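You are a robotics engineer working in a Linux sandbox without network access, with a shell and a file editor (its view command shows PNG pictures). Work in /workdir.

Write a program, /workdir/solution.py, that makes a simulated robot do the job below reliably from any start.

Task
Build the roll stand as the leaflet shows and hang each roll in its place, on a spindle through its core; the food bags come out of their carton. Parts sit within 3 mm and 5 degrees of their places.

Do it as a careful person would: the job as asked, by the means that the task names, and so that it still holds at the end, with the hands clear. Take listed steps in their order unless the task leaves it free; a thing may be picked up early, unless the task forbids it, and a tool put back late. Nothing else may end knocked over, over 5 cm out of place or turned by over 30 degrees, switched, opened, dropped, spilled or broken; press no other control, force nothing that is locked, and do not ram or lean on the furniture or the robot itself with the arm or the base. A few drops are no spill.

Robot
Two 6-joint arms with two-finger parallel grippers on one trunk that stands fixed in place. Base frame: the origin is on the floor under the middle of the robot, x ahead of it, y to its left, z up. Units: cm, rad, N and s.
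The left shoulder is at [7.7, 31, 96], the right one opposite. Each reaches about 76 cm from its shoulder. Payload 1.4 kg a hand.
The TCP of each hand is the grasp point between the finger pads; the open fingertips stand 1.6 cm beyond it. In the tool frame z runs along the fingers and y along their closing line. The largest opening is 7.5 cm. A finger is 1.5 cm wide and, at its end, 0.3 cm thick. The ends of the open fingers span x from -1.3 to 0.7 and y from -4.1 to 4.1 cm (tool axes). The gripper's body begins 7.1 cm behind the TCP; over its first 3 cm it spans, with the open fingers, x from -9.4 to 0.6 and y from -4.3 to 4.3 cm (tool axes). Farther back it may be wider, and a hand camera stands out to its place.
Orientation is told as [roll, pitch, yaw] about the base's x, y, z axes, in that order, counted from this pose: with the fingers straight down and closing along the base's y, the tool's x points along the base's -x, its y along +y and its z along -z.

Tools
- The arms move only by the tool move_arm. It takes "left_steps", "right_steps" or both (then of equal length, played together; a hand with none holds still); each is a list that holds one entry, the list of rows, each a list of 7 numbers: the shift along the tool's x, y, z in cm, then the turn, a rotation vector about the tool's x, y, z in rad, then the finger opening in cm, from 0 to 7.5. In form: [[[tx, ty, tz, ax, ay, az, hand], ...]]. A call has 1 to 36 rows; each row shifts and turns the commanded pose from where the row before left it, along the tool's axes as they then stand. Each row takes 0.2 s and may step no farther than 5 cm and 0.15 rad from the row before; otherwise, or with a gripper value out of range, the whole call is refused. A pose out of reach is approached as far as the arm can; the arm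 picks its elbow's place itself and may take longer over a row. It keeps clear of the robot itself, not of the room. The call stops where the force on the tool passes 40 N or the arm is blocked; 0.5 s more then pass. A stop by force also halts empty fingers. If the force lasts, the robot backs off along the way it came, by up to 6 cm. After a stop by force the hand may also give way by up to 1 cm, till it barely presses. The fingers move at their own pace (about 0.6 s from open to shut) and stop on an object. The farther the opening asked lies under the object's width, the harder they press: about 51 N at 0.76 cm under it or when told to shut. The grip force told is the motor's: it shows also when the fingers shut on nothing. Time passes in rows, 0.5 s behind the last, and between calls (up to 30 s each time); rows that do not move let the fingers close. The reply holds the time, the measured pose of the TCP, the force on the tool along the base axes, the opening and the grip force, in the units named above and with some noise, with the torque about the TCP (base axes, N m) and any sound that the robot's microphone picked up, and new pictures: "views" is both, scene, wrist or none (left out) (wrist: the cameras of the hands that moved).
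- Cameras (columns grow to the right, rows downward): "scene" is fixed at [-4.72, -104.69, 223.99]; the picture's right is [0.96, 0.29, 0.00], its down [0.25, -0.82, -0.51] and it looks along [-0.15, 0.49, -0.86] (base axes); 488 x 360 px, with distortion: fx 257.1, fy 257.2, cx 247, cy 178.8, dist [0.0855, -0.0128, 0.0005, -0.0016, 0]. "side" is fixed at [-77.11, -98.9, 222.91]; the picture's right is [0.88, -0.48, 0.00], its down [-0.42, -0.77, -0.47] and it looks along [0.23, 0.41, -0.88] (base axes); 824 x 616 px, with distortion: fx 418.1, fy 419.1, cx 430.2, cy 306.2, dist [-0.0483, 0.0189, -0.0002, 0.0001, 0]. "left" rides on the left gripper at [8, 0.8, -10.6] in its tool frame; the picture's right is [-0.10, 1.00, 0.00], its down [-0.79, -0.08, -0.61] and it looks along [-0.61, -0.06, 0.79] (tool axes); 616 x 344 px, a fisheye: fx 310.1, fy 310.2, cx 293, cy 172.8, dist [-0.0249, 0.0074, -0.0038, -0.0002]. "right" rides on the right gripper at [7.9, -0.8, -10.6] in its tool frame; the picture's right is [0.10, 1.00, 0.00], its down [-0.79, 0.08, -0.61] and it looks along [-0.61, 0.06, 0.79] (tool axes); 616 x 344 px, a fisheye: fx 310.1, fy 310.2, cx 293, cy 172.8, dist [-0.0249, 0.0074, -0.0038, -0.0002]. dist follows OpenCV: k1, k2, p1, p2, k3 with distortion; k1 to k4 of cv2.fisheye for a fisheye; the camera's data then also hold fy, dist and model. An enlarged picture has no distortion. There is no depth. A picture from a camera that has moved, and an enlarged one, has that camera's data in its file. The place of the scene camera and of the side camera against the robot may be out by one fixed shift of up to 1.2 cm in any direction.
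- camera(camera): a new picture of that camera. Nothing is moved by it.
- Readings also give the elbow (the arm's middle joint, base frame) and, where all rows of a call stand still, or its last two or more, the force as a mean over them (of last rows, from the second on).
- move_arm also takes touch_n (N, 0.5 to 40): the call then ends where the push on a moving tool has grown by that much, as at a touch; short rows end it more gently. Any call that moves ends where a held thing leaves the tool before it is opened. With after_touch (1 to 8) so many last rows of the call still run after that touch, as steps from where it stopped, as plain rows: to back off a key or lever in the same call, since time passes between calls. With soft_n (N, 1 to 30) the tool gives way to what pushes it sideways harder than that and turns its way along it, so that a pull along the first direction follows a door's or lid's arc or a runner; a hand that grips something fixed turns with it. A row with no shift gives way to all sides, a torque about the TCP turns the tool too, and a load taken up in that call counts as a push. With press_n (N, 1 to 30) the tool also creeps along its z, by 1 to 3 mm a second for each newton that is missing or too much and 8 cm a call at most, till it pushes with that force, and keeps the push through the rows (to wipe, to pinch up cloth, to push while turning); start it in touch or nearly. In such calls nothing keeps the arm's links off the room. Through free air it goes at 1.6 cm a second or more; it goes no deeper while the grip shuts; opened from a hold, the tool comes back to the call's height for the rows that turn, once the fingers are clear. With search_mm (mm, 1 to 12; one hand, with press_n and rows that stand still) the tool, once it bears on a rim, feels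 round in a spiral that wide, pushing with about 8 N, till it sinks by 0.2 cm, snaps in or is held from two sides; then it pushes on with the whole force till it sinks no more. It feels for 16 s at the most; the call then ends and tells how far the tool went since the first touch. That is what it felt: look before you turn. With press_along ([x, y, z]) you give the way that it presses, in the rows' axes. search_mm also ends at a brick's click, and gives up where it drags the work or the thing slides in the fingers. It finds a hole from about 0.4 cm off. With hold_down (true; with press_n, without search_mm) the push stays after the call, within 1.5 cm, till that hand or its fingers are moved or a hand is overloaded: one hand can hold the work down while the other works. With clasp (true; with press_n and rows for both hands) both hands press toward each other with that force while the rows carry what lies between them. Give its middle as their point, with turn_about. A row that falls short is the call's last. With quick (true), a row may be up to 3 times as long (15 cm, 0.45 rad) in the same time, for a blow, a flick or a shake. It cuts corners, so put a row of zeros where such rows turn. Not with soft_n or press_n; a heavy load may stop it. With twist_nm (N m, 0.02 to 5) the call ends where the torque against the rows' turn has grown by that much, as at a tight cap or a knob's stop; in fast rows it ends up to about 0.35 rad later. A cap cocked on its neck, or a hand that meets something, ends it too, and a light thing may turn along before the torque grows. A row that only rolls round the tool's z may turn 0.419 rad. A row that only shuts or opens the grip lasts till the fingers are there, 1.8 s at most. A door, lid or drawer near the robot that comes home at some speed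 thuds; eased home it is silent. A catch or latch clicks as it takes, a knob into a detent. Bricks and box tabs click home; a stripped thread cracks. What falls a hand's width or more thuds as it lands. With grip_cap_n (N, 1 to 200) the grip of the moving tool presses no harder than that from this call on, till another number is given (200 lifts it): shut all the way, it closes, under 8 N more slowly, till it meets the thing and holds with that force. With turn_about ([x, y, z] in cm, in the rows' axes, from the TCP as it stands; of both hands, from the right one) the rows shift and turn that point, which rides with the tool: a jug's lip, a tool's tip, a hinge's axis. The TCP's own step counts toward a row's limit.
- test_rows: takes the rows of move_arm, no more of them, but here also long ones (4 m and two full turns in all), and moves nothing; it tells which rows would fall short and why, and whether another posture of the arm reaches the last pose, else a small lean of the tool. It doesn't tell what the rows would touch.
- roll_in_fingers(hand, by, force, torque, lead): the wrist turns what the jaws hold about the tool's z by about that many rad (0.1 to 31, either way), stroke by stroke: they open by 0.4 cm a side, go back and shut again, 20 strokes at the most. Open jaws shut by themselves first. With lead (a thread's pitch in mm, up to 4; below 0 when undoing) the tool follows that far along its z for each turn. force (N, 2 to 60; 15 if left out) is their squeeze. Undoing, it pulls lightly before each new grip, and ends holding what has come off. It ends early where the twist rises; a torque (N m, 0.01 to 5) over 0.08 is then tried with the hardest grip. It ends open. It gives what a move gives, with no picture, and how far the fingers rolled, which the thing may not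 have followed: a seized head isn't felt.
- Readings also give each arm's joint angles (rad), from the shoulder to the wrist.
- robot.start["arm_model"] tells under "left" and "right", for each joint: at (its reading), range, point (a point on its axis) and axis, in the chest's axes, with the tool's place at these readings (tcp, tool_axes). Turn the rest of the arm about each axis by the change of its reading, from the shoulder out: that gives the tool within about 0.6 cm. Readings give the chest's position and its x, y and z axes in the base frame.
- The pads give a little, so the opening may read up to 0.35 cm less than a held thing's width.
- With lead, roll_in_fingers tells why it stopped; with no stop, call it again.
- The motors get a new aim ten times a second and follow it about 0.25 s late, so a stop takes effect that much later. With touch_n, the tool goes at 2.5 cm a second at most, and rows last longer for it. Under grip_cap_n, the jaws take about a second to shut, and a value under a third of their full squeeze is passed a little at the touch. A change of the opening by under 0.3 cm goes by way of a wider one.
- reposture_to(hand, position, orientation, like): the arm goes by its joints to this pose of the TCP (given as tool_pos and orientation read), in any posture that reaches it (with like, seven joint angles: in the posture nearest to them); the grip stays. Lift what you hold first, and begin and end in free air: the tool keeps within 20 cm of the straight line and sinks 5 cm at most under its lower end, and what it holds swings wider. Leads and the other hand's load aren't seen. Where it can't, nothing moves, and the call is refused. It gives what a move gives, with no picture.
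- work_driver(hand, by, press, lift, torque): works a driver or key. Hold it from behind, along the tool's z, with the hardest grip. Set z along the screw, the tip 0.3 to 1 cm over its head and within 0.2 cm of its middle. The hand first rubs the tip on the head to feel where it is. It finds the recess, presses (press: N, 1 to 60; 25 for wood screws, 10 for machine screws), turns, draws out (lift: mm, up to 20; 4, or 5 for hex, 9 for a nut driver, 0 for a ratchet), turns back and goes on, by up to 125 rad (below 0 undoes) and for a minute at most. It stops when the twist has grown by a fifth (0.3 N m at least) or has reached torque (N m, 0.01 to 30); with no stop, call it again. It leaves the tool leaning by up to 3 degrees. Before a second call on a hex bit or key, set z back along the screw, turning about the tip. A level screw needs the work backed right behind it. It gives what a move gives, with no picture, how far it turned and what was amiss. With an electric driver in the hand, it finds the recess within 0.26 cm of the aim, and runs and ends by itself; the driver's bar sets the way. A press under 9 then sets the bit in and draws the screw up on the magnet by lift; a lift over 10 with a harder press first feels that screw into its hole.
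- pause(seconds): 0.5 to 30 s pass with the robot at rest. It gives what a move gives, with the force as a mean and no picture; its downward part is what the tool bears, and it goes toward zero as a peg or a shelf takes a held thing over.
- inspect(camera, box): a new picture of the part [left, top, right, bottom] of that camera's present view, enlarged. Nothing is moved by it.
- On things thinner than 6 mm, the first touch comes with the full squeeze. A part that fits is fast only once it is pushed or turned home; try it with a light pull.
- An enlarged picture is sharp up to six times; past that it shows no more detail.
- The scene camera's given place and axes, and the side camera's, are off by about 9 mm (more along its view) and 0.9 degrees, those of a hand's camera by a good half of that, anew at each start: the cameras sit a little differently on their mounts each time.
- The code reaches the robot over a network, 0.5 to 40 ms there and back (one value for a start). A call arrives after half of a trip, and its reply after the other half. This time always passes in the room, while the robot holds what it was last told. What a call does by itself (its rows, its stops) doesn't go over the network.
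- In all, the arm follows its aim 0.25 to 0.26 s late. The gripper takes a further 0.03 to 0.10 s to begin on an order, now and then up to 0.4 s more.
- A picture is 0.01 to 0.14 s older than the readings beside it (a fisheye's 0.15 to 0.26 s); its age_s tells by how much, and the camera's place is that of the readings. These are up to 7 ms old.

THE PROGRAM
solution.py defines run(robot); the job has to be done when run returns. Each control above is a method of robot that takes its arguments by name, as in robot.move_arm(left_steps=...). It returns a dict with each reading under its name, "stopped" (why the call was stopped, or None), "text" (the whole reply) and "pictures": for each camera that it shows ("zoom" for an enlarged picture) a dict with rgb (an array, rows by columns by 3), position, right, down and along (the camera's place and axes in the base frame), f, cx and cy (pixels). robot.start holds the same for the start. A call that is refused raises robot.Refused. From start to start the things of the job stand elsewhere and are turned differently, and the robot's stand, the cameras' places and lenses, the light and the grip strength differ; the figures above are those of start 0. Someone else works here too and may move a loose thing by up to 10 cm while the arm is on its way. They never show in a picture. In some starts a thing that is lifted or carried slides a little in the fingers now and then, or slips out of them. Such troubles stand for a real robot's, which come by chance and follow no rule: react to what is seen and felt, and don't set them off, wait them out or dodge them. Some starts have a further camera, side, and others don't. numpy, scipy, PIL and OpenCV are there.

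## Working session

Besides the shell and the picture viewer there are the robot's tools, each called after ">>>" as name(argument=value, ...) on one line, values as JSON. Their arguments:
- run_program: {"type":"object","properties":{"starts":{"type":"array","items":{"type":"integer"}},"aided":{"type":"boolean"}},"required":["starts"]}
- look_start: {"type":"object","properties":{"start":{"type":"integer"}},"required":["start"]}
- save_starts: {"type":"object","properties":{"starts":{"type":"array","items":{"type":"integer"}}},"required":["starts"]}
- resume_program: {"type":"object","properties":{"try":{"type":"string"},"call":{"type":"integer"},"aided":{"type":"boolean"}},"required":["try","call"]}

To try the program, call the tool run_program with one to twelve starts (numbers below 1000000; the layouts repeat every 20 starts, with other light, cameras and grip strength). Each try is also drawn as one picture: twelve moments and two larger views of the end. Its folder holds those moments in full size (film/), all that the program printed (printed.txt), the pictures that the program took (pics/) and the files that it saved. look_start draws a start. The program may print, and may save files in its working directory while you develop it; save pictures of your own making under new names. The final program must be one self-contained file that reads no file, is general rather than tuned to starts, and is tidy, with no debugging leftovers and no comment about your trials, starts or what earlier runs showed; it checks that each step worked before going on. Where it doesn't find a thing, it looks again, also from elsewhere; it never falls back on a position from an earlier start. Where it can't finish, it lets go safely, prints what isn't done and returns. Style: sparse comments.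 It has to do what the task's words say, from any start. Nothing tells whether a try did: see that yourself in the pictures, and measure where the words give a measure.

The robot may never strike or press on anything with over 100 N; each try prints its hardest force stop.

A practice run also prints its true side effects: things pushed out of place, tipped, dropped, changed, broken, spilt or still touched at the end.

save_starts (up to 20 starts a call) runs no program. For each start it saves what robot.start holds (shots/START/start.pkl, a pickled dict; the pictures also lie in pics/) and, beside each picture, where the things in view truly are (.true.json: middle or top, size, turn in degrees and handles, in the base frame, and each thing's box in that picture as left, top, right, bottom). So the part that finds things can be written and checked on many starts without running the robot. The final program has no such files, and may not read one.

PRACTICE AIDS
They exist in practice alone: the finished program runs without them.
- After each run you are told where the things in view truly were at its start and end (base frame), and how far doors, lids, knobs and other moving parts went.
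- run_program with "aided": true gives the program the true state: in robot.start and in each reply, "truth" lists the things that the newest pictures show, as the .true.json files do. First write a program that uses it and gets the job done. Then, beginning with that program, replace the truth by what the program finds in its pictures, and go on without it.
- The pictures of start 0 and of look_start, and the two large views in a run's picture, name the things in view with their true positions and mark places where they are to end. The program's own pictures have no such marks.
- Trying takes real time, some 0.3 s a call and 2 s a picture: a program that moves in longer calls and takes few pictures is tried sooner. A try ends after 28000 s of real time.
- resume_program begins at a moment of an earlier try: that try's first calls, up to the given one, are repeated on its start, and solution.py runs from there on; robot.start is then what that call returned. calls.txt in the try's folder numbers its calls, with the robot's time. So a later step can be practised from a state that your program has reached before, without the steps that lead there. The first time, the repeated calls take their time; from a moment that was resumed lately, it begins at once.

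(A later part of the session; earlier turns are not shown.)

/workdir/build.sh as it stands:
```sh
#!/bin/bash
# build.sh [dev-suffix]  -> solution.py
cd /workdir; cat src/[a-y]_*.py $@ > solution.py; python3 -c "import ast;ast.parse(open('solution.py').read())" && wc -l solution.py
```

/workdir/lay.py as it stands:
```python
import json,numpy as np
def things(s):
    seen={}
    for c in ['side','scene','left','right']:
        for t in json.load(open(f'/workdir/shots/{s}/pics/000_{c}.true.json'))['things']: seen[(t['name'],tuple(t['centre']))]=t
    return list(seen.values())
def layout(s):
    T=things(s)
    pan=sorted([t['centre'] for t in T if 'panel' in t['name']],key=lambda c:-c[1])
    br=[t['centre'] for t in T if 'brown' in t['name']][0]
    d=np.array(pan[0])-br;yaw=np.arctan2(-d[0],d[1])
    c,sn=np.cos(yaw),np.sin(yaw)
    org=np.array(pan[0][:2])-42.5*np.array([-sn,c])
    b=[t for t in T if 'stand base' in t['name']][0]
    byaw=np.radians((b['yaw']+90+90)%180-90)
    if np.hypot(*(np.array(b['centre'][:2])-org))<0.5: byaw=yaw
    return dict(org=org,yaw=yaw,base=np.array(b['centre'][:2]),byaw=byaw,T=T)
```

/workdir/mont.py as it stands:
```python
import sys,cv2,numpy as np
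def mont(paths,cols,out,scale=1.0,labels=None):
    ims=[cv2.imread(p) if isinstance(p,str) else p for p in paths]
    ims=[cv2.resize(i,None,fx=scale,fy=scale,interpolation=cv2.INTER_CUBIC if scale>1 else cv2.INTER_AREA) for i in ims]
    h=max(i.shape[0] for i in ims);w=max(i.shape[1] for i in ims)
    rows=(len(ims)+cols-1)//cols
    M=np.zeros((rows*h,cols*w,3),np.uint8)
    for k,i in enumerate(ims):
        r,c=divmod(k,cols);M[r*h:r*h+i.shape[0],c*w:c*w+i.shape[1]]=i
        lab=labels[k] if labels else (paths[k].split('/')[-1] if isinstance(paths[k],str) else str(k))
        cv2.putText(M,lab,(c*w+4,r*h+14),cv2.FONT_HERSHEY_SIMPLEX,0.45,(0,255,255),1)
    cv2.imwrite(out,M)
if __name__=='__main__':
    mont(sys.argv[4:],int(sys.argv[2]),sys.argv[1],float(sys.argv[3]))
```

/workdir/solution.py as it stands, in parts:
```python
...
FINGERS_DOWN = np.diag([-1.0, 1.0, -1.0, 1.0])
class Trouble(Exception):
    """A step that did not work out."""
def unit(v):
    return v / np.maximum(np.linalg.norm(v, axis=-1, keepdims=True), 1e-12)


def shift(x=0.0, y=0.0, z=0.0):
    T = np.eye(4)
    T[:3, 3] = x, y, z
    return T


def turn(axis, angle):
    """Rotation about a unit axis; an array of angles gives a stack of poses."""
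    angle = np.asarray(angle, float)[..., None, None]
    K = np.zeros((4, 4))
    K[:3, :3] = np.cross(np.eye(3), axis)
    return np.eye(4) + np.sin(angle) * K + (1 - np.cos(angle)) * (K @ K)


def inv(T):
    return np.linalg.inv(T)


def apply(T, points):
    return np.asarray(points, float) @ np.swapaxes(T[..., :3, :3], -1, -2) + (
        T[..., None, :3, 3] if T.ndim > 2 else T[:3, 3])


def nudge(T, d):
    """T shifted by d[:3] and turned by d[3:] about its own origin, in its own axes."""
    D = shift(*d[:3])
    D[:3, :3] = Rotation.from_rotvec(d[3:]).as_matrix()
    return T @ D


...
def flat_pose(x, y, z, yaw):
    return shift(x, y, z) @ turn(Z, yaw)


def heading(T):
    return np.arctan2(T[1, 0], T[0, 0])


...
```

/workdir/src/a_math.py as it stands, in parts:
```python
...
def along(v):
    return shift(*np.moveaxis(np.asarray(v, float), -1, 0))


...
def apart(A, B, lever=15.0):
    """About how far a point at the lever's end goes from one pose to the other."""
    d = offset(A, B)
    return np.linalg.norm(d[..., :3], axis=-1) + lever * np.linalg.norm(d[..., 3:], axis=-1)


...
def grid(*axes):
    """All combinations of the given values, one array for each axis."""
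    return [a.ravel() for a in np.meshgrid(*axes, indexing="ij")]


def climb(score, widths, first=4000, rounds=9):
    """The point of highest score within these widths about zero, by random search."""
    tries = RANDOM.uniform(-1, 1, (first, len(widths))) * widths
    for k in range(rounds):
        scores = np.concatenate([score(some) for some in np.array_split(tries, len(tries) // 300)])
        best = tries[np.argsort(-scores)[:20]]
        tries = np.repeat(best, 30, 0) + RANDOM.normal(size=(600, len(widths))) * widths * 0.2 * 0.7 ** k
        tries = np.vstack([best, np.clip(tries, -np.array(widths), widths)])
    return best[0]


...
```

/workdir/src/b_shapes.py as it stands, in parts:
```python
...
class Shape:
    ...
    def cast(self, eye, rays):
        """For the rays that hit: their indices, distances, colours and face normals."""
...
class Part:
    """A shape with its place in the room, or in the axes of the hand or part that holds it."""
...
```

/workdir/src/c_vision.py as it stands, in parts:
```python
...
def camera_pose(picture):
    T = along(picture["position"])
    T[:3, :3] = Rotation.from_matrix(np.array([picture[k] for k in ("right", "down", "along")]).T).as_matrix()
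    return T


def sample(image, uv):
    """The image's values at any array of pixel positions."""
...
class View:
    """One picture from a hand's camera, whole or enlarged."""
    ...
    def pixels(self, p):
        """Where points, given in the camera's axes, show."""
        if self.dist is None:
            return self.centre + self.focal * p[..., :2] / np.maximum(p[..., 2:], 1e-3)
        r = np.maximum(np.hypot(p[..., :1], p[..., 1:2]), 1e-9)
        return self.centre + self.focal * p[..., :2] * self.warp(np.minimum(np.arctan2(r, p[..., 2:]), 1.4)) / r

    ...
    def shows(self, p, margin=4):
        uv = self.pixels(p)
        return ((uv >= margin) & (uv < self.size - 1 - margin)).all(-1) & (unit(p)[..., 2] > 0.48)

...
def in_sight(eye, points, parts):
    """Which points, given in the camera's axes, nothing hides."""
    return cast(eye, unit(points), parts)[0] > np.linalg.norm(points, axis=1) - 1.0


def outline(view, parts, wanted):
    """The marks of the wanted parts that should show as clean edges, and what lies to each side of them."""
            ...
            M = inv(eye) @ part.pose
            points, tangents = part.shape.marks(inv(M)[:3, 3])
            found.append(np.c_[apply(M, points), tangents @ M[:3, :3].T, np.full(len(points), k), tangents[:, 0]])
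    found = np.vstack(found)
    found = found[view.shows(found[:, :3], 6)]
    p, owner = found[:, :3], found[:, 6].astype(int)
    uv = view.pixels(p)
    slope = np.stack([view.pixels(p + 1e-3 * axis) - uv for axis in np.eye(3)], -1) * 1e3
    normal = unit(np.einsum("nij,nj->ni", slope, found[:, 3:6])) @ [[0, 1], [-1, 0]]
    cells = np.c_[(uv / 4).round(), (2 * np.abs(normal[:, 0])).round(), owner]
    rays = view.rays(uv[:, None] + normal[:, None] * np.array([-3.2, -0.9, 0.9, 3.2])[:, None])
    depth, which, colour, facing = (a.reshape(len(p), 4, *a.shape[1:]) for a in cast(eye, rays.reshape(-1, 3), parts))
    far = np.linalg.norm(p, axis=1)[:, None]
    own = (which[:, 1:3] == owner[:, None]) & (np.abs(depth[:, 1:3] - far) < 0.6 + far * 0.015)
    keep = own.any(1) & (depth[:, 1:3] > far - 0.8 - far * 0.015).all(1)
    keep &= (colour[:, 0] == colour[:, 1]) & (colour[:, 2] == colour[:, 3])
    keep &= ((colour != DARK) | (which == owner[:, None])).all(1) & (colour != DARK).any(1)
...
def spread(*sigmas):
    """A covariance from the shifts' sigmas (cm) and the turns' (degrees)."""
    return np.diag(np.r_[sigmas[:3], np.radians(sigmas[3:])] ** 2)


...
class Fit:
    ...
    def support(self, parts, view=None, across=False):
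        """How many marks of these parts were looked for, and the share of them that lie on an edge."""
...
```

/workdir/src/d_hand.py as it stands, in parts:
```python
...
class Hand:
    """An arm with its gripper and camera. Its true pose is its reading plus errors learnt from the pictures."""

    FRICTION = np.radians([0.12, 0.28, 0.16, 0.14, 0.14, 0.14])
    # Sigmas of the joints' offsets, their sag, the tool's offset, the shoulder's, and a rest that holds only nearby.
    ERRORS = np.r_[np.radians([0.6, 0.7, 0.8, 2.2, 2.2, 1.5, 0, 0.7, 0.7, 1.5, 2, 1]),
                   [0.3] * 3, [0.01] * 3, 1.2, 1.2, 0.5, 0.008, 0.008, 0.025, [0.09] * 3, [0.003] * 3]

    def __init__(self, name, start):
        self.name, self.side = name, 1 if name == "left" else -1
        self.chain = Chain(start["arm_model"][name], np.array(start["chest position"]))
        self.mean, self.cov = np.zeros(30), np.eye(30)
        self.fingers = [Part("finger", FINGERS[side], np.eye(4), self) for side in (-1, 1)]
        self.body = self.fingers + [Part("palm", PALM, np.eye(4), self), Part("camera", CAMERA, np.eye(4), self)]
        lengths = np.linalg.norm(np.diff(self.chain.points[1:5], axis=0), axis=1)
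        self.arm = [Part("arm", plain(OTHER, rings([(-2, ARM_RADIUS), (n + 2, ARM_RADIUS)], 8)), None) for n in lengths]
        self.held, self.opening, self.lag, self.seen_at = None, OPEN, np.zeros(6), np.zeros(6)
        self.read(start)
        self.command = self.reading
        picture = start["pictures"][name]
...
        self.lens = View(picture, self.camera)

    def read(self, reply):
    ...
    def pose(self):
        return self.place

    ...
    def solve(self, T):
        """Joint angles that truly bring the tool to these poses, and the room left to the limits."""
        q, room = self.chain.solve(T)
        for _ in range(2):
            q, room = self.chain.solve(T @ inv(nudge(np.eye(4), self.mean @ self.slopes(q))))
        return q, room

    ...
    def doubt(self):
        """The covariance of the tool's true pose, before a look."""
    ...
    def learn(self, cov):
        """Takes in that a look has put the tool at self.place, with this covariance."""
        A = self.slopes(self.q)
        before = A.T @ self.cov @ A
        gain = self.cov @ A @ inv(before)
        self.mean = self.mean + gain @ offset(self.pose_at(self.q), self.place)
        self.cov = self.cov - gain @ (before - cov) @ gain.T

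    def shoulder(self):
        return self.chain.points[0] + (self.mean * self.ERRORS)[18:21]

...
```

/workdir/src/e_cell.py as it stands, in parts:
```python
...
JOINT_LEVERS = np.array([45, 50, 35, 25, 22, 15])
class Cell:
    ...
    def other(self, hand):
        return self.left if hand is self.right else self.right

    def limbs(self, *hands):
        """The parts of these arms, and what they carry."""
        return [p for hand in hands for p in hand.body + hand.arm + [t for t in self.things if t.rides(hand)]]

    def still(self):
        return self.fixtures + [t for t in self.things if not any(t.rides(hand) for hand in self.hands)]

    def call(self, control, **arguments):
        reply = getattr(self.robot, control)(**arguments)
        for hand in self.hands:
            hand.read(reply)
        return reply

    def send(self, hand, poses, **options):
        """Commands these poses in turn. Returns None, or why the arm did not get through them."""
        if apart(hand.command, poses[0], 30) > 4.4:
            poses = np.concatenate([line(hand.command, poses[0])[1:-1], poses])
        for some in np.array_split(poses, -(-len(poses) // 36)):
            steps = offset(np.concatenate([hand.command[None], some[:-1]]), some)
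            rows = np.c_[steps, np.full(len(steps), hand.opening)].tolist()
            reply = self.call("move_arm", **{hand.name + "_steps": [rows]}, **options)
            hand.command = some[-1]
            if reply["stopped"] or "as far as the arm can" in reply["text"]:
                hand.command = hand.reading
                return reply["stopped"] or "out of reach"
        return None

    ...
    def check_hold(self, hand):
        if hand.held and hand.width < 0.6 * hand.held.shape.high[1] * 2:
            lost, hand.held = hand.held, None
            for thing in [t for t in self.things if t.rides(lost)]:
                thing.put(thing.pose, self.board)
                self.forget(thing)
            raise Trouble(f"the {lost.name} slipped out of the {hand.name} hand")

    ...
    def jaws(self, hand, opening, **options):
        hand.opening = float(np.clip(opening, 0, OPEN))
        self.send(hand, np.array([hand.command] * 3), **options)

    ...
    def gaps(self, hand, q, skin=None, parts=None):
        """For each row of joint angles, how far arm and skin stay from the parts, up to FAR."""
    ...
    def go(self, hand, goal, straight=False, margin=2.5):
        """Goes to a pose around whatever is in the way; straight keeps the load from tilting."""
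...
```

```bash
cd /workdir
cat > src/f_sight.py <<'E'


# ---------------------------------------------------------------- finding

LYING = spread(0.35, 0.25, 0.05, 0.15, 0.15, 1.2)
ROD_LYING = spread(0.5, 0.3, 0.12, 0, 0.5, 1.5)
GRIPPED = spread(0.35, 0.1, 0.35, 1.0, 3.0, 0.8)


def kit(board):
    """The parts as the board's racks and cradles hold them when nobody has touched them."""
    parts = [("base", BASE, shift())] + [("carton", CARTON, shift(0.3, CRADLES["white"]))]
    parts += [("panel", PANEL, shift(0, y, 0.3)) for y in RACK_PANELS]
    parts += [("rail", RAIL, shift(0, y, 0.8)) for y in RACK_RAILS]
    parts += [("spindle", SPINDLE, shift(0, y, 1.8)) for y in RACK_SPINDLES]
    parts += [(name, ROLLS[name], shift(0, CRADLES[name], ROLLS[name].radius)) for name in ("brown", "blue", "silver")]
    return [Part(*part, board) for part in parts]


class Watcher(Cell):
    """Finds the things, and keeps track of them and of the hands."""

    def parts(self):
        return self.still() + self.limbs(*self.hands)

    def shoot(self, *hands):
        rows = {hand.name + "_steps": [[[0.0] * 6 + [hand.opening]]] for hand in hands}
        pictures = self.call("move_arm", views="wrist", **rows)["pictures"]
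        for hand in hands:
            self.check_hold(hand)
        return [View(pictures[hand.name], hand.camera) for hand in hands]

    def calibrate(self, hand, view):
        """Finds how the camera sits on its mount, from the outline of the fingers."""
        marks = outline(view, hand.body, hand.fingers)
        points = apply(inv(view.pose), marks["point"])
        out = 2.5 * marks["normal"] * marks["lit"][:, None]
        light = np.log(view.rgb.mean(-1) + 8)

        def contrast(d):
            uv = view.pixels(points - d[:, None])
            return np.tanh(sample(light, uv + out) - sample(light, uv - out)).mean(1)

        hand.camera.place = hand.camera.place @ along(climb(contrast, [1.8] * 3))
        uv = outline(view, hand.body, hand.fingers)["uv"]
        (left, top), (right, bottom) = np.clip([uv.min(0) - 12, uv.max(0) + 12], 0, view.size).astype(int).tolist()
        views = [view]
        for side in ([left, top, (left + right) // 2, bottom], [(left + right) // 2, top, right, bottom]):
            zoom = self.robot.inspect(camera=hand.name, box=side)["pictures"]["zoom"]
            lens = inv(hand.reading @ hand.mount) @ camera_pose(zoom)
            views.append(View(zoom, Part("zoom", None, lens, hand.camera)))
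        fit = Fit(views, hand.body, hand.fingers, {hand.camera: spread(0.15, 0.15, 0.3, 0.1, 0.1, 0.4)})
        return fit.support(hand.fingers)[1]

    def sight_board(self, hand, view, guess, widths):
        """Roughly where the board lies, and how the camera is tilted, by the colours in the picture."""
        spots = np.c_[np.column_stack(grid(np.arange(-22, 17, 2.3), np.arange(-51, 52, 1.7))), ]
        rays = unit(np.c_[spots, np.full(len(spots), -400)])
        origin = Part("board", BOARD, np.eye(4))
        depth, _, colour, _ = cast(shift(z=400), rays, [origin, Part("table", TABLE, np.eye(4))] + kit(origin))
        points = rays * depth[:, None] + (0, 0, 400)
        uv = view.grid(2)
        free = np.isinf(cast(view.pose, view.rays(uv).reshape(-1, 3), hand.body)[0]).reshape(uv.shape[:2])
        free = cv2.erode(cv2.resize(free.astype(np.float32), tuple(view.size)), np.ones((9, 9)))
        akin = cv2.GaussianBlur(view.akin[..., :DARK], (0, 0), 1.5) + 0.1
        odds = np.log(akin / akin[free > 0].mean(0)) * free[..., None]
        eye = view.pose

        def poses(d):
            tilt = np.c_[np.zeros((len(d), 2)), d[:, 3:], np.zeros(len(d))]
            camera = nudge(along(eye[:3, 3]), tilt) @ along(-eye[:3, 3]) @ eye
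            return guess @ flat_pose(d[:, 0], d[:, 1], 0, d[:, 2]), camera

        def score(d):
            board, camera = poses(d)
            p = apply(inv(camera) @ board, points).astype(np.float32)
            pixel = np.clip(view.pixels(p).round(), 0, view.size - 1).astype(int)
            return (odds[pixel[..., 1], pixel[..., 0], colour] * view.shows(p, 2)).sum(1)

        best = climb(score, [*widths, 1.2, 0.1, 0.1], 6000)[None]
        return *(T[0] for T in poses(best)), score(best)[0]

    def look(self, hands, loose=None):
        """Fits the hands and the loose parts to new pictures."""
        views = self.shoot(*hands)
        wanted = [self.board] + self.things
        doubts = {**{hand: hand.doubt() for hand in hands}, **(loose or {})}
        fit = Fit(views, self.parts(), wanted, doubts)
        for hand, view in zip(hands, views):
            count, share = fit.support([part for part in self.still() if part in wanted], view)
            if count > 40 and share > 0.45:
                hand.learn(fit.doubt(hand))
        return fit

    def vantage(self, hand, groups, span=(19, 32), margin=3.0):
        """The tool pose from which this hand's camera sees each group of points best."""
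        points = np.vstack(groups)
        share = block_diag(*[np.full((len(group), 1), 1 / len(group)) for group in groups])
        middle, count = points.mean(0), 3000
        bearing = np.arctan2(*(middle - hand.shoulder())[1::-1])
        yaw, tip, lean = RANDOM.uniform((-1.9, -0.6, -0.4), (1.9, 0.6, 0.9), (count, 3)).T
        poses = turn(Z, bearing + yaw) @ turn(X, tip) @ turn(Y, -lean) @ FINGERS_DOWN
        aim = hand.lens.rays(hand.lens.centre + RANDOM.uniform((-190, -125), (190, -10), (count, 2)))
        seen = apply(hand.camera.place, aim * RANDOM.uniform(*span, (count, 1)))
        poses[:, :3, 3] = middle - np.einsum("nij,nj->ni", poses[:, :3, :3], seen)
        q, room = hand.solve(poses)
        keep = (room > 0.06) & (poses[:, 2, 3] > BOARD_Z + margin)
        poses, q = np.concatenate([hand.pose[None], poses[keep]]), np.vstack([hand.q, q[keep]])
        eyes = poses @ hand.camera.place
        p = apply(inv(eyes), points)
        worth = hand.lens.shows(p, 12) * np.minimum(1.0, span[0] / np.linalg.norm(p, axis=2))
        worth *= in_sight(hand.camera.pose, p.reshape(-1, 3), self.limbs(hand)).reshape(worth.shape)
        toil = 0.002 * np.linalg.norm((q - hand.q) * JOINT_LEVERS, axis=1)

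        def merit(k):
            return np.log(worth[k] @ share + 0.02).mean(-1) - toil[k]

        order = np.argsort(-merit(np.arange(len(q))))[:250]
        order = order[self.gaps(hand, q[order]) > margin][:50]
        if not len(order):
            raise Trouble(f"the {hand.name} camera has no place to look from")
        screens = self.still() + self.limbs(self.other(hand))
        for k in order:
            worth[k] *= in_sight(eyes[k], p[k], screens)
        return poses[order[np.argmax(merit(order))]]

    def watch(self, hand, groups, **options):
        goal = self.vantage(hand, groups, **options)
        if apart(goal, hand.pose) > 0.1:
            self.go(hand, goal, straight=bool(hand.held))

    def patch(self, x0, x1, y0, y1):
        """Points over a part of the table, in the board's axes."""
        x, y = grid(np.linspace(x0, x1, 5), np.linspace(y0, y1, 6))
        return apply(self.board.pose, np.c_[x, y, np.ones(len(x))])

    def find_board(self):
        guess = flat_pose(47, 0, BOARD_Z, 0)
        sights = [self.sight_board(hand, hand.lens, guess, (22, 28, 0.25)) for hand in self.hands]
        self.board.place = max(sights, key=lambda sight: sight[2])[0]
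        self.things = kit(self.board)
        for hand in self.hands[::-1]:
            self.jaws(hand, 6.0)
            strip = [self.patch(-17, 14, y, y + 30) for y in (-45, -15, 15)]
            self.watch(hand, strip, span=(38, 48), margin=7.0)
            view, = self.shoot(hand)
            self.calibrate(hand, view)
            board, eye, _ = self.sight_board(hand, view, self.board.pose, (6, 6, 0.12))
            if hand is self.right:
                self.board.place = board
            prior = hand.doubt()
            hand.place = self.board.pose @ inv(board) @ eye @ inv(hand.camera.place)
            hand.learn(0.15 * prior)
            self.look([hand], {self.things[0]: LYING})
E
python3 - <<'E'
p='/workdir/src/d_hand.py';s=open(p).read()
s=s.replace('''        self.camera = Part("camera", None, inv(self.reading) @ camera_pose(picture), self)
''','''        self.mount = inv(self.reading) @ camera_pose(picture)
        self.camera = Part("camera", None, self.mount, self)
''')
open(p,'w').write(s)
p='/workdir/src/f_sight.py';s=open(p).read()
s=s.replace("np.c_[np.column_stack(grid(np.arange(-22, 17, 2.3), np.arange(-51, 52, 1.7))), ]","np.column_stack(grid(np.arange(-22, 17, 2.3), np.arange(-51, 52, 1.7)))")
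open(p,'w').write(s)
E
cat > t_board.py <<'E'
from dev import *
class R: pass
for s in range(20):
    r=R();r.start=pickle.load(open(f'shots/{s}/start.pkl','rb'));c=Watcher(r);L=layout(s);t=time.time();o=f'{s:2d} '
    for h in c.hands:
        b,e,sc=c.sight_board(h,h.lens,flat_pose(47,0,BOARD_Z,0),(22,28,.25))
        o+=f"| {b[:2,3]-L['org']} {np.degrees(heading(b)-L['yaw']):5.1f} sc {sc:4.0f} "
    print(o,round(time.time()-t,1),flush=True)
E
python3 t_board.py
```

```text
 0 | [1.71 1.36]   3.2 sc   59 | [5.02 3.12]   3.1 sc  201  3.4
 1 | [-6.83 -2.83]  11.4 sc  192 | [2.55 2.24]  -3.4 sc  278  3.5
 2 | [ 8.09 -7.8 ]   4.1 sc   83 | [0.73 2.12]  -0.8 sc  264  3.2
 3 | [0.6  0.47]  -1.6 sc  257 | [4.68 4.78]  -1.6 sc  213  3.4
 4 | [-0.99 -0.88]   0.1 sc  306 | [0.85 2.95]   0.4 sc  291  3.1
 5 | [0.15 0.41]  -3.2 sc  279 | [-18.15   1.76]  15.1 sc  114  3.0
 6 | [-2.92 -1.74]  -0.8 sc  262 | [1.16 3.16]   4.6 sc  178  3.2
 7 | [-5.65 -3.3 ]  -2.4 sc  265 | [1.28 4.15]   0.5 sc  270  3.2
 8 | [2.2  0.28]  -0.7 sc  310 | [0.54 2.5 ]   1.4 sc  195  3.1
 9 | [-5.59 -0.87]   6.1 sc  212 | [0.89 3.13]  -1.6 sc  221  3.3
10 | [ 0.16 -0.19]   1.5 sc  244 | [2.36 3.42]  -2.5 sc  189  3.1
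11 | [-3.21 -2.87]  -1.1 sc  260 | [-0.14 -5.72]   9.5 sc  153  3.3
12 | [-1.38  1.37]   2.5 sc  252 | [1.43 2.45]  -0.3 sc  203  2.9
13 | [-3.69  0.05]  -1.5 sc  256 | [ 2.32 -3.45]   7.1 sc  186  3.1
14 | [2.01 3.71]   9.5 sc  244 | [-3.89  3.5 ]  12.7 sc  168  3.1
15 | [0.75 2.9 ]   9.2 sc  191 | [ 4.1  -1.26]  -1.2 sc  218  3.2
16 | [-2.68 -1.  ]   0.1 sc  263 | [5.73 5.23]   1.7 sc  150  3.1
17 | [-0.39 -0.12]  -1.2 sc  270 | [-5.59  1.85]  14.3 sc  183  3.2
18 | [0.98 0.81]   4.9 sc  305 | [2.65 2.88]   2.9 sc  231  3.0
19 | [ 0.35 -0.45]   4.1 sc  186 | [-9.   -0.68]  14.3 sc  155  2.9
```

```bash
cd /workdir && python3 - <<'E'
p='/workdir/src/f_sight.py';s=open(p).read()
a=s.index("        akin = cv2.GaussianBlur(view.akin[..., :DARK]");b=s.index("    def look(self")
s=s[:a]+'''        akin = view.akin[..., :DARK] + 0.1
        odds = np.log(akin / akin[free > 0].mean(0)) * free[..., None]
        eye, ray = view.pose, view.pose[:3, :3] @ unit(np.array([0, -0.3, 1]))
        pivot = along(eye[:3, 3] + ray * (BOARD_Z - eye[2, 3]) / ray[2])

        def score(d):
            p = apply(inv(eye) @ nudge(pivot, d) @ inv(pivot) @ guess, points).astype(np.float32)
            pixel = np.clip(view.pixels(p).round(), 0, view.size - 1).astype(int)
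            return (blurred[pixel[..., 1], pixel[..., 0], colour] * view.shows(p, 2)).sum(1)

        for blur, widths in ((5, [*widths[:2], 0.1, 0.01, 0.01, widths[2]]), (1.5, [2.5, 2.5, 2.5, 0.1, 0.1, 0.07])):
            blurred = cv2.GaussianBlur(odds, (0, 0), blur)
            best = climb(score, widths)
            guess, merit = nudge(pivot, best) @ inv(pivot) @ guess, score(best[None])[0]
        level = nudge(along(eye[:3, 3]), np.r_[0, 0, 0, np.cross(guess[:3, 2], Z)]) @ along(-eye[:3, 3])
        board = flat_pose(*(level @ guess)[:2, 3], BOARD_Z, heading(level @ guess))
        return board, board @ inv(guess) @ eye, merit

'''+s[b:]
open(p,'w').write(s)
p='/workdir/src/a_math.py';s=open(p).read()
s=s.replace("def climb(score, widths, first=4000, rounds=9):","def climb(score, widths, first=3000, rounds=10):").replace("0.2 * 0.7 ** k","0.25 * 0.75 ** k")
open(p,'w').write(s)
p='/workdir/src/f_sight.py';s=open(p).read()
s=s.replace("            self.calibrate(hand, view)\n","            self.calibrate(hand, view)\n")
open(p,'w').write(s)
E
python3 t_board.py
```

```text
 0 | [-5.54  0.59] -18.6 sc   48 | [-19.61   2.44]   4.0 sc  121  4.9
 1 | [-8.99 -1.38]  15.3 sc  185 | [4.04 2.3 ]  -4.3 sc  264  5.0
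 2 | [ 0.21 -8.08]  -1.3 sc   78 | [-0.78  2.89]  -1.0 sc  252  4.8
 3 | [-0.64  0.08]  -1.4 sc  250 | [5.61 5.16]  -2.0 sc  193  5.0
 4 | [-0.51  0.3 ]   0.4 sc  290 | [0.19 3.45]   0.1 sc  268  5.0
 5 | [-2.32 -0.36]  -3.0 sc  284 | [-22.5    1.54]  17.2 sc  116  4.9
 6 | [-3.02 -0.62]  -1.5 sc  249 | [-2.33  3.16]   2.0 sc  181  5.1
 7 | [-4.82 -2.47]  -2.3 sc  256 | [2.24 4.56]   0.4 sc  258  5.0
 8 | [ 0.08 -0.29]  -0.2 sc  287 | [-17.96   0.67]  18.7 sc  138  5.1
 9 | [-7.68 -2.55]   7.9 sc  199 | [-12.55   2.13]  17.9 sc  160  4.9
10 | [-0.41  0.49]   0.5 sc  228 | [-12.89   0.72]  17.3 sc  155  5.1
11 | [-2.6  -2.08]  -1.9 sc  244 | [-4.54  2.09]  19.0 sc  152  5.1
12 | [-1.69  0.5 ]   2.3 sc  235 | [-0.78  3.2 ]   0.1 sc  206  5.1
13 | [-2.96  0.96]  -2.5 sc  248 | [ 0.48 -4.23]   8.3 sc  188  5.0
14 | [-5.15 -0.47]  10.9 sc  239 | [-10.58   0.63]  16.7 sc  163  4.8
15 | [-1.17  1.79]  10.9 sc  182 | [-0.8   1.75]   6.3 sc  179  4.9
16 | [-1.69  0.41]  -0.3 sc  257 | [-4.52  4.23]  18.8 sc  126  4.6
17 | [-0.28  0.25]  -1.2 sc  253 | [-7.86  2.22]  18.2 sc  199  4.6
18 | [0.8  1.55]   3.8 sc  288 | [0.75 3.16]   2.8 sc  210  4.6
19 | [-1.15 -2.27]  10.4 sc  168 | [-10.67   0.58]  18.4 sc  151  4.6
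```

```bash
cd /workdir && cat >> dev.py <<'E'
PAL=np.array([(60,160,60),(60,200,240),(20,80,170),(240,140,40),(170,170,170),(0,0,0),(255,0,255)],np.float32)
def classes(view): return (view.colours@PAL[:6]).astype(np.uint8)
def bgr(view,g=0.7): return (255*(view.rgb[...,::-1]/255)**g).astype(np.uint8)
class R: pass
E
python3 - <<'E'
from dev import *
ims=[]
for s,h in((0,1),(5,1),(19,1),(14,0)):
    r=R();r.start=pickle.load(open(f'shots/{s}/start.pkl','rb'));c=Watcher(r);v=c.hands[h].lens
    ims+=[bgr(v),classes(v)]
mont(ims,2,'v/a.png')
E
```

```text
(no output)
```

View /workdir/v/a.png

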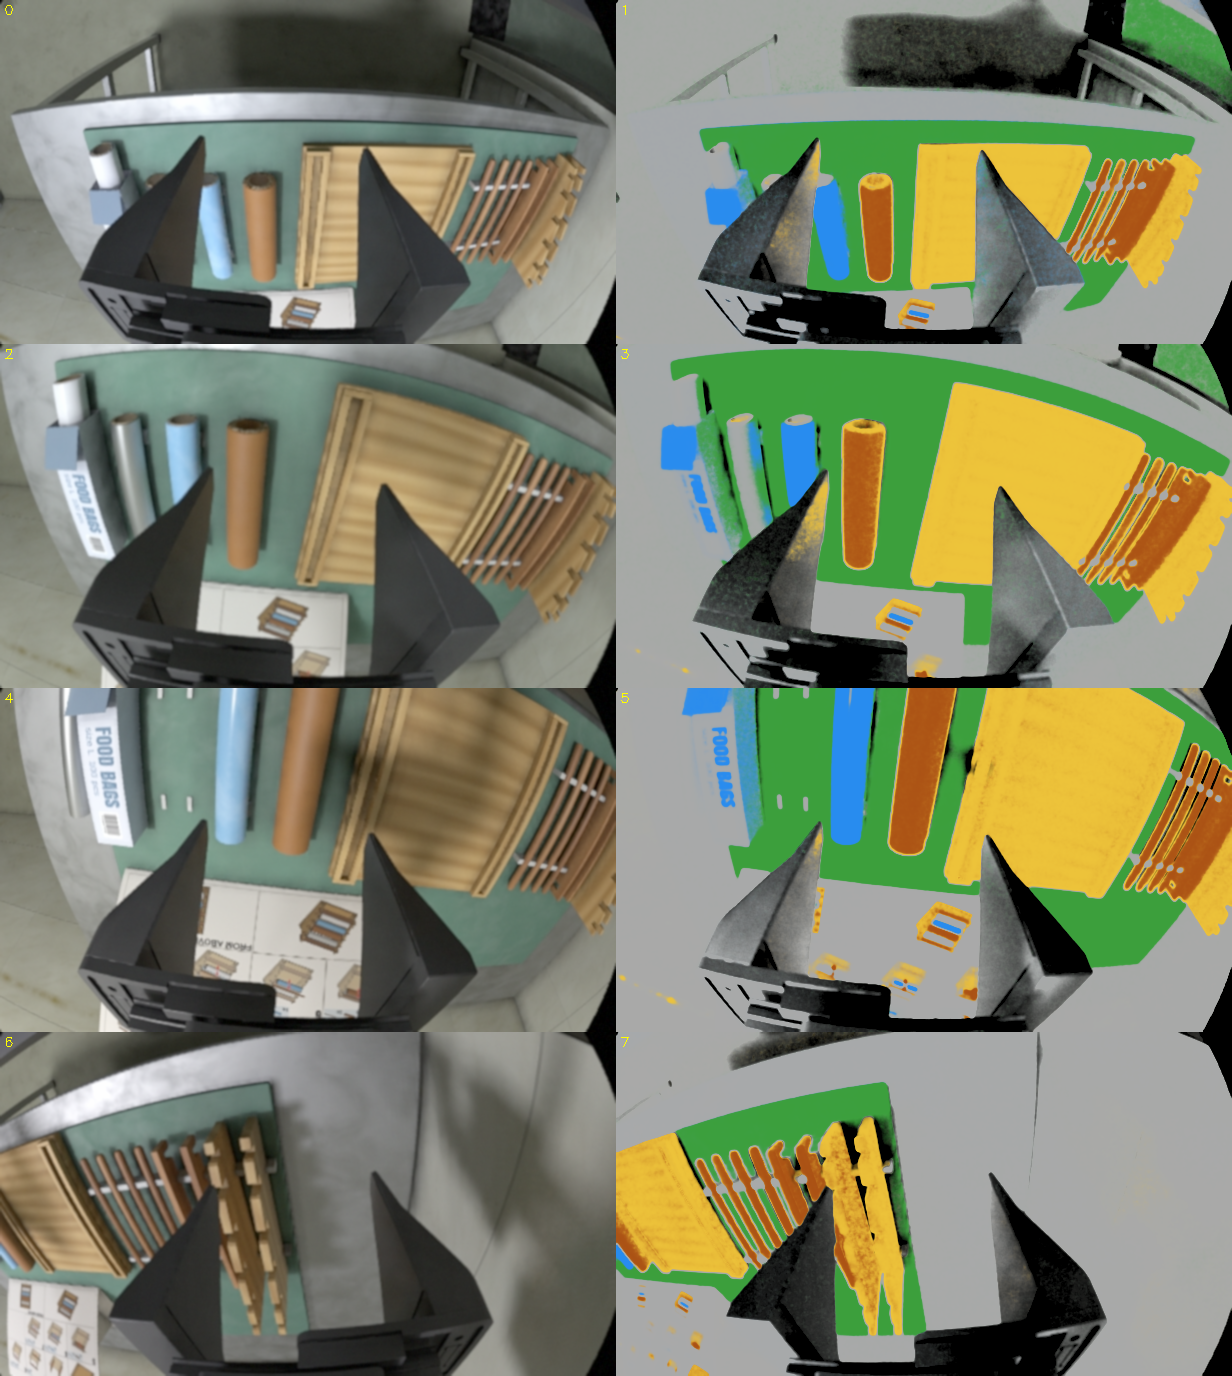

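```bash
cd /workdir && python3 - <<'E'
p='/workdir/src/f_sight.py';s=open(p).read()
a=s.index("    def sight_board(self");b=s.index("    def look(self")
s=s[:a]+'''    def sight_board(self, hand, view, guess, widths):
        """Roughly where the board lies and how the camera is tilted, by the colours; and how well they match."""
        eye, uv = view.pose, view.grid(10).reshape(-1, 2)
        rays = view.rays(uv)
        keep = np.isinf(cast(eye, rays, hand.body)[0]) & (rays @ eye[2, :3] < -0.25) & (rays[:, 2] > 0.5)
        rays, seen = rays[keep], sample(view.colours, uv[keep]).argmax(1)
        ahead = eye[:3, :3] @ unit(np.array([0, -0.3, 1]))
        pivot = along(eye[:3, 3] + ahead * (BOARD_Z - eye[2, 3]) / ahead[2])
        nominal = Part("board", BOARD, np.eye(4))
        scene = [nominal, Part("leaflet", LEAFLET, np.eye(4))] + kit(nominal)
        spots = np.column_stack(grid(np.arange(-30, 50, 0.8), np.arange(-80, 80, 0.8), 0.0))

        def score(d):
            camera = inv(nudge(pivot, d) @ inv(pivot) @ guess) @ eye
            slant = rays @ np.swapaxes(camera[:, :3, :3], 1, 2)
            ground = camera[:, None, :2, 3] - slant[..., :2] / slant[..., 2:] * camera[:, None, 2:3, 3]
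            cell = np.clip(((ground - spots[0, :2]) / 0.8).round(), 0, (99, 199)).astype(int)
            return odds[cell[..., 0], cell[..., 1], seen].mean(1)

        for blur, widths in ((2.5, [*widths[:2], 0.1, 0.01, 0.01, widths[2]]), (1.5, [4, 4, 2.5, 0.1, 0.1, 0.1]),
                             (0.7, [1.5, 1.5, 1.5, 0.04, 0.04, 0.04])):
            source = (inv(guess) @ eye)[:3, 3]
            colour = np.minimum(cast(along(source), unit(spots - source), scene)[2], OTHER)
            chance = (AKIN / AKIN.sum(1, keepdims=True))[np.where(colour == OTHER, GREY, colour)]
            odds = np.log(cv2.GaussianBlur(chance.reshape(100, 200, -1), (0, 0), blur) + 0.02)
            best = climb(score, widths)
            merit, guess = score(best[None])[0], nudge(pivot, best) @ inv(pivot) @ guess
        level = nudge(along(eye[:3, 3]), np.r_[0, 0, 0, np.cross(guess[:3, 2], Z)]) @ along(-eye[:3, 3])
        board = flat_pose(*(level @ guess)[:2, 3], BOARD_Z, heading(level @ guess))
        return board, board @ inv(guess) @ eye, merit

'''+s[b:]
s=s.replace("colour = np.minimum(cast(along(source), unit(spots - source), scene)[2], OTHER)","colour = cast(along(source), unit(spots - source), scene)[2]")
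open(p,'w').write(s)
p='/workdir/src/a_math.py';s=open(p).read()
s=s.replace("def climb(score, widths, first=3000, rounds=10):","def climb(score, widths, first=1800, rounds=9):").replace("0.25 * 0.75 ** k","0.25 * 0.72 ** k")
open(p,'w').write(s)
E
sed -i 's/sc {sc:4.0f}/sc {sc:.2f}/' t_board.py; python3 t_board.py
```

```text
 0 | [3.84 6.88]   1.3 sc -1.52 | [-2.06  1.88]   3.9 sc -0.94  2.4
 1 | [-0.75  0.77]   0.9 sc -0.88 | [ 0.01 -1.17]  -3.0 sc -0.87  2.4
 2 | [-7.74 40.06]   9.8 sc -1.86 | [-0.66 -0.25]  -0.2 sc -0.85  2.2
 3 | [-0.25  0.32]  -0.6 sc -0.95 | [-1.05  1.02]   0.7 sc -0.89  2.3
 4 | [0.8  0.75]  -0.3 sc -0.89 | [0.1  0.22]   0.3 sc -0.83  2.2
 5 | [-1.96 -0.58]  -1.8 sc -0.93 | [0.82 1.96]  -1.6 sc -0.95  2.2
 6 | [ 0.46 -0.52]  -1.4 sc -0.99 | [-0.44  1.32]   2.0 sc -0.85  2.4
 7 | [-3.78 -1.47]  -2.6 sc -0.89 | [-1.48  0.83]   2.6 sc -0.88  2.4
 8 | [ 0.24 -0.45]   0.2 sc -0.88 | [-1.02  0.88]   1.7 sc -0.85  2.3
 9 | [2.16 0.97]   1.2 sc -0.87 | [-0.05  0.35]  -2.5 sc -0.90  2.4
10 | [2.11 1.25]   1.1 sc -0.87 | [ 0.36 -0.25]  -2.7 sc -0.87  2.4
11 | [-0.67 -1.68]  -2.3 sc -0.96 | [ 3.01 -0.69]  -3.0 sc -1.20  2.4
12 | [0.2  0.63]   1.4 sc -0.92 | [-0.79  0.07]   1.1 sc -0.88  2.4
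13 | [-1.47  0.14]  -1.8 sc -0.97 | [ 3.27 -1.95]  -2.5 sc -0.89  2.2
14 | [2.37 0.42]   0.7 sc -0.90 | [-1.89  1.48]  -4.8 sc -0.94  2.2
15 | [2.03 0.31]   0.3 sc -0.97 | [-0.85 -0.93]  -0.5 sc -1.03  2.1
16 | [-0.1   0.02]   0.1 sc -1.01 | [-0.71  1.3 ]   1.9 sc -0.93  2.1
17 | [1.24 0.59]  -1.2 sc -0.99 | [-0.38 -0.06]  -0.4 sc -0.91  2.2
18 | [2.45 2.53]   3.6 sc -0.93 | [-1.17  0.48]   4.4 sc -0.91  2.1
19 | [3.01 0.2 ]   3.7 sc -0.92 | [ 0.54 -0.03]  -2.6 sc -0.85  2.1
```

```bash
cd /workdir && python3 - <<'E'
from dev import *
ims=[]
for s,h in((0,0),(2,0),(11,1)):
    r=R();r.start=pickle.load(open(f'shots/{s}/start.pkl','rb'));c=Watcher(r);v=c.hands[h].lens
    ims+=[bgr(v),classes(v)]
mont(ims,2,'v/a.png',0.8)
# chroma of green / wood / brown / grey pixels per start and hand
for s in range(20):
    r=R();r.start=pickle.load(open(f'shots/{s}/start.pkl','rb'));c=Watcher(r);o=f'{s:2d}'
    for h in c.hands:
        v=h.lens;rgb=v.rgb+4;ch=np.log(rgb[...,[0,2]]/rgb[...,1:2]);k=v.colours.argmax(-1);br=v.rgb.max(-1)>60
        o+=' |'
        for cl in(GREEN,WOOD,BROWN,GREY):
            m=(k==cl)&(br if cl!=GREY else v.rgb.max(-1)>130)
            o+=' '+(str(np.median(ch[m],0)) if m.sum()>200 else '     -       ')
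    print(o)
E
```

```text
 0 | [-0.14 -0.04] [ 0.1  -0.31] [ 0.26 -0.3 ] [-0.12  0.01] | [-0.31 -0.08] [ 0.2  -0.42] [ 0.35 -0.42] [-0.03  0.02]
 1 | [-0.27 -0.14] [ 0.24 -0.43] [ 0.39 -0.43] [ 0.03 -0.1 ] | [-0.26 -0.11] [ 0.24 -0.47] [ 0.38 -0.46] [-0.    0.01]
 2 |      -        [ 0.23 -0.32] [ 0.24 -0.2 ] [ 0.17 -0.09] | [-0.25 -0.1 ] [ 0.27 -0.47] [ 0.4  -0.46] [0.02 0.03]
 3 | [-0.24 -0.14] [ 0.23 -0.44] [ 0.36 -0.37] [ 0.02 -0.07] | [-0.27 -0.13] [ 0.24 -0.49] [ 0.39 -0.48] [-0.    0.01]
 4 | [-0.23 -0.15] [ 0.25 -0.45] [ 0.36 -0.36] [ 0.05 -0.05] | [-0.26 -0.14] [ 0.25 -0.5 ] [ 0.39 -0.48] [ 0.01 -0.04]
 5 | [-0.25 -0.14] [ 0.23 -0.45] [ 0.35 -0.36] [ 0.   -0.03] | [-0.3  -0.13] [ 0.21 -0.49] [ 0.36 -0.48] [-0.04 -0.01]
 6 | [-0.19 -0.13] [ 0.28 -0.44] [ 0.34 -0.44] [ 0.08 -0.04] | [-0.24 -0.09] [ 0.28 -0.46] [ 0.38 -0.46] [0.03 0.01]
 7 | [-0.26 -0.1 ] [ 0.2  -0.41] [ 0.31 -0.3 ] [-0.02  0.01] | [-0.25 -0.15] [ 0.26 -0.49] [ 0.4  -0.48] [ 0.03 -0.06]
 8 | [-0.33 -0.1 ] [ 0.15 -0.4 ] [ 0.29 -0.35] [-0.08 -0.06] | [-0.28 -0.16] [ 0.22 -0.53] [ 0.36 -0.52] [-0.01 -0.13]
 9 | [-0.33 -0.09] [ 0.2  -0.39] [ 0.34 -0.36] [-0.01  0.02] | [-0.34 -0.05] [ 0.18 -0.41] [ 0.32 -0.38] [-0.06  0.04]
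10 | [-0.27 -0.1 ] [ 0.19 -0.42] [ 0.3 -0.3] [-0.03 -0.  ] | [-0.25 -0.12] [ 0.26 -0.49] [ 0.4  -0.46] [ 0.02 -0.03]
11 | [-0.24 -0.06] [ 0.24 -0.35] [ 0.35 -0.35] [0.03 0.02] | [-0.24 -0.22] [ 0.08 -0.27] [ 0.44 -0.56] [ 0.06 -0.07]
12 | [-0.31 -0.08] [ 0.18 -0.37] [ 0.32 -0.33] [-0.04 -0.04] | [-0.29 -0.1 ] [ 0.22 -0.46] [ 0.37 -0.44] [-0.02  0.02]
13 | [-0.27 -0.09] [ 0.2  -0.38] [ 0.34 -0.33] [-0.01  0.04] | [-0.26 -0.16] [ 0.28 -0.51] [ 0.39 -0.48] [ 0.04 -0.02]
14 | [-0.24 -0.09] [ 0.23 -0.41] [ 0.33 -0.3 ] [-0.    0.02] | [-0.26 -0.12] [ 0.26 -0.5 ] [ 0.4  -0.47] [ 0.01 -0.  ]
15 | [-0.2  -0.12] [ 0.26 -0.41] [ 0.35 -0.38] [ 0.07 -0.03] | [-0.22 -0.14] [ 0.28 -0.47] [ 0.37 -0.52] [ 0.06 -0.  ]
16 | [-0.19 -0.12] [ 0.25 -0.38] [ 0.36 -0.4 ] [ 0.06 -0.07] | [-0.31 -0.06] [ 0.21 -0.44] [ 0.35 -0.4 ] [-0.04  0.05]
17 | [-0.28 -0.1 ] [ 0.19 -0.39] [ 0.33 -0.33] [-0.01 -0.01] | [-0.32 -0.11] [ 0.2  -0.46] [ 0.33 -0.39] [-0.03  0.  ]
18 | [-0.27 -0.1 ] [ 0.22 -0.38] [ 0.35 -0.34] [ 0.01 -0.06] | [-0.31 -0.07] [ 0.2 -0.4] [ 0.34 -0.4 ] [-0.03 -0.  ]
19 | [-0.28 -0.12] [ 0.22 -0.4 ] [ 0.32 -0.29] [ 0.02 -0.02] | [-0.29 -0.14] [ 0.25 -0.53] [ 0.38 -0.47] [ 0.   -0.04]
```

View /workdir/v/a.png

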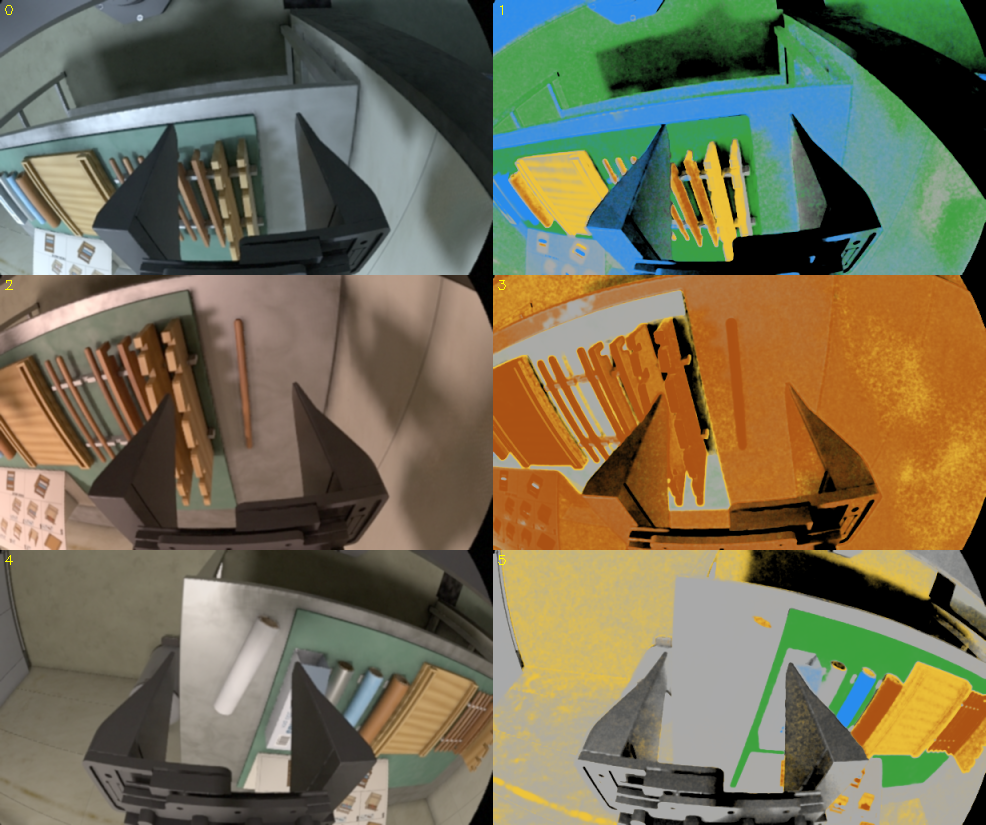

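```bash
cd /workdir && python3 - <<'E'
from dev import *
rows=[]
for s in range(20):
    r=R();r.start=pickle.load(open(f'shots/{s}/start.pkl','rb'));c=Watcher(r);o=f'{s:2d}'
    for h in c.hands:
        v=h.lens;uv=v.grid(4).reshape(-1,2);d=cast(v.pose,v.rays(uv),h.body)[0]
        px=sample(v.rgb,uv[np.isfinite(d)]);px=px[(px.max(1)<np.percentile(px.max(1),75))&(px.max(1)>12)]
        f=np.median(np.log((px[:,[0,2]]+1)/(px[:,1:2]+1)),0)
        px=sample(v.rgb,uv[np.isinf(d)])+4;px=px[(px.max(1)>50)&(px.max(1)<250)][::3];ch=np.log(px[:,[0,2]]/px[:,1:2])
        def sc(D):
            tot=0
            for m,st,w in CHROMA.values():
                d=ch-D[:,None]-m;st=np.array(st);d=d-np.clip(d@st/(st@st),-1,1)[...,None]*st
                tot=tot+(1+(d**2).sum(-1)/(4*(w*.6)**2))**-4
            return np.log(tot+.01).mean(1)
        b=climb(sc,[.4,.4],600,5)
        o+=f' | fing {f} mix {b}';rows.append(f-b)
    print(o)
print(np.mean(rows,0),np.std(rows,0))
E
```

```text
 0 | fing [-0.2   0.02] mix [-0.13  0.08] | fing [-0.05  0.01] mix [-0.03  0.04]
 1 | fing [ 0.02 -0.14] mix [ 0.03 -0.  ] | fing [-0.   -0.02] mix [0.   0.01]
 2 | fing [ 0.34 -0.27] mix [ 0.24 -0.14] | fing [0.02 0.01] mix [0.02 0.03]
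 3 | fing [ 0.02 -0.14] mix [ 0.02 -0.03] | fing [-0.   -0.07] mix [ 0. -0.]
 4 | fing [ 0.04 -0.14] mix [ 0.04 -0.03] | fing [ 0.   -0.06] mix [ 0.01 -0.02]
 5 | fing [ 0.01 -0.16] mix [ 0.01 -0.02] | fing [-0.04 -0.05] mix [-0.03  0.  ]
 6 | fing [ 0.11 -0.13] mix [ 0.08 -0.01] | fing [0.04 0.01] mix [0.04 0.03]
 7 | fing [-0.01 -0.1 ] mix [-0.02 -0.03] | fing [ 0.04 -0.09] mix [ 0.03 -0.02]
 8 | fing [-0.12 -0.07] mix [-0.08  0.01] | fing [-0.03 -0.11] mix [-0.02 -0.04]
 9 | fing [-0.05 -0.  ] mix [-0.03  0.06] | fing [-0.08  0.08] mix [-0.06  0.08]
10 | fing [-0.04 -0.07] mix [-0.03 -0.01] | fing [ 0.02 -0.04] mix [0.02 0.  ]
11 | fing [ 0.05 -0.02] mix [0.03 0.06] | fing [ 0.1 -0.1] mix [ 0.06 -0.1 ]
12 | fing [-0.05 -0.07] mix [-0.04  0.04] | fing [-0.03  0.03] mix [-0.02  0.02]
13 | fing [-0.01 -0.07] mix [-0.01  0.01] | fing [ 0.05 -0.04] mix [ 0.04 -0.04]
14 | fing [ 0.   -0.09] mix [ 0.   -0.01] | fing [ 0.01 -0.01] mix [0.01 0.  ]
15 | fing [ 0.08 -0.11] mix [ 0.05 -0.04] | fing [ 0.1  -0.09] mix [ 0.07 -0.01]
16 | fing [ 0.08 -0.12] mix [ 0.06 -0.03] | fing [-0.06  0.04] mix [-0.04  0.06]
17 | fing [-0.03 -0.08] mix [-0.02  0.01] | fing [-0.05  0.01] mix [-0.04  0.01]
18 | fing [ 0.   -0.09] mix [-0.    0.02] | fing [-0.05  0.05] mix [-0.04  0.06]
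19 | fing [-0.   -0.09] mix [-0. -0.] | fing [-0.   -0.07] mix [ 0.   -0.01]
[ 0.   -0.06] [0.02 0.04]
```

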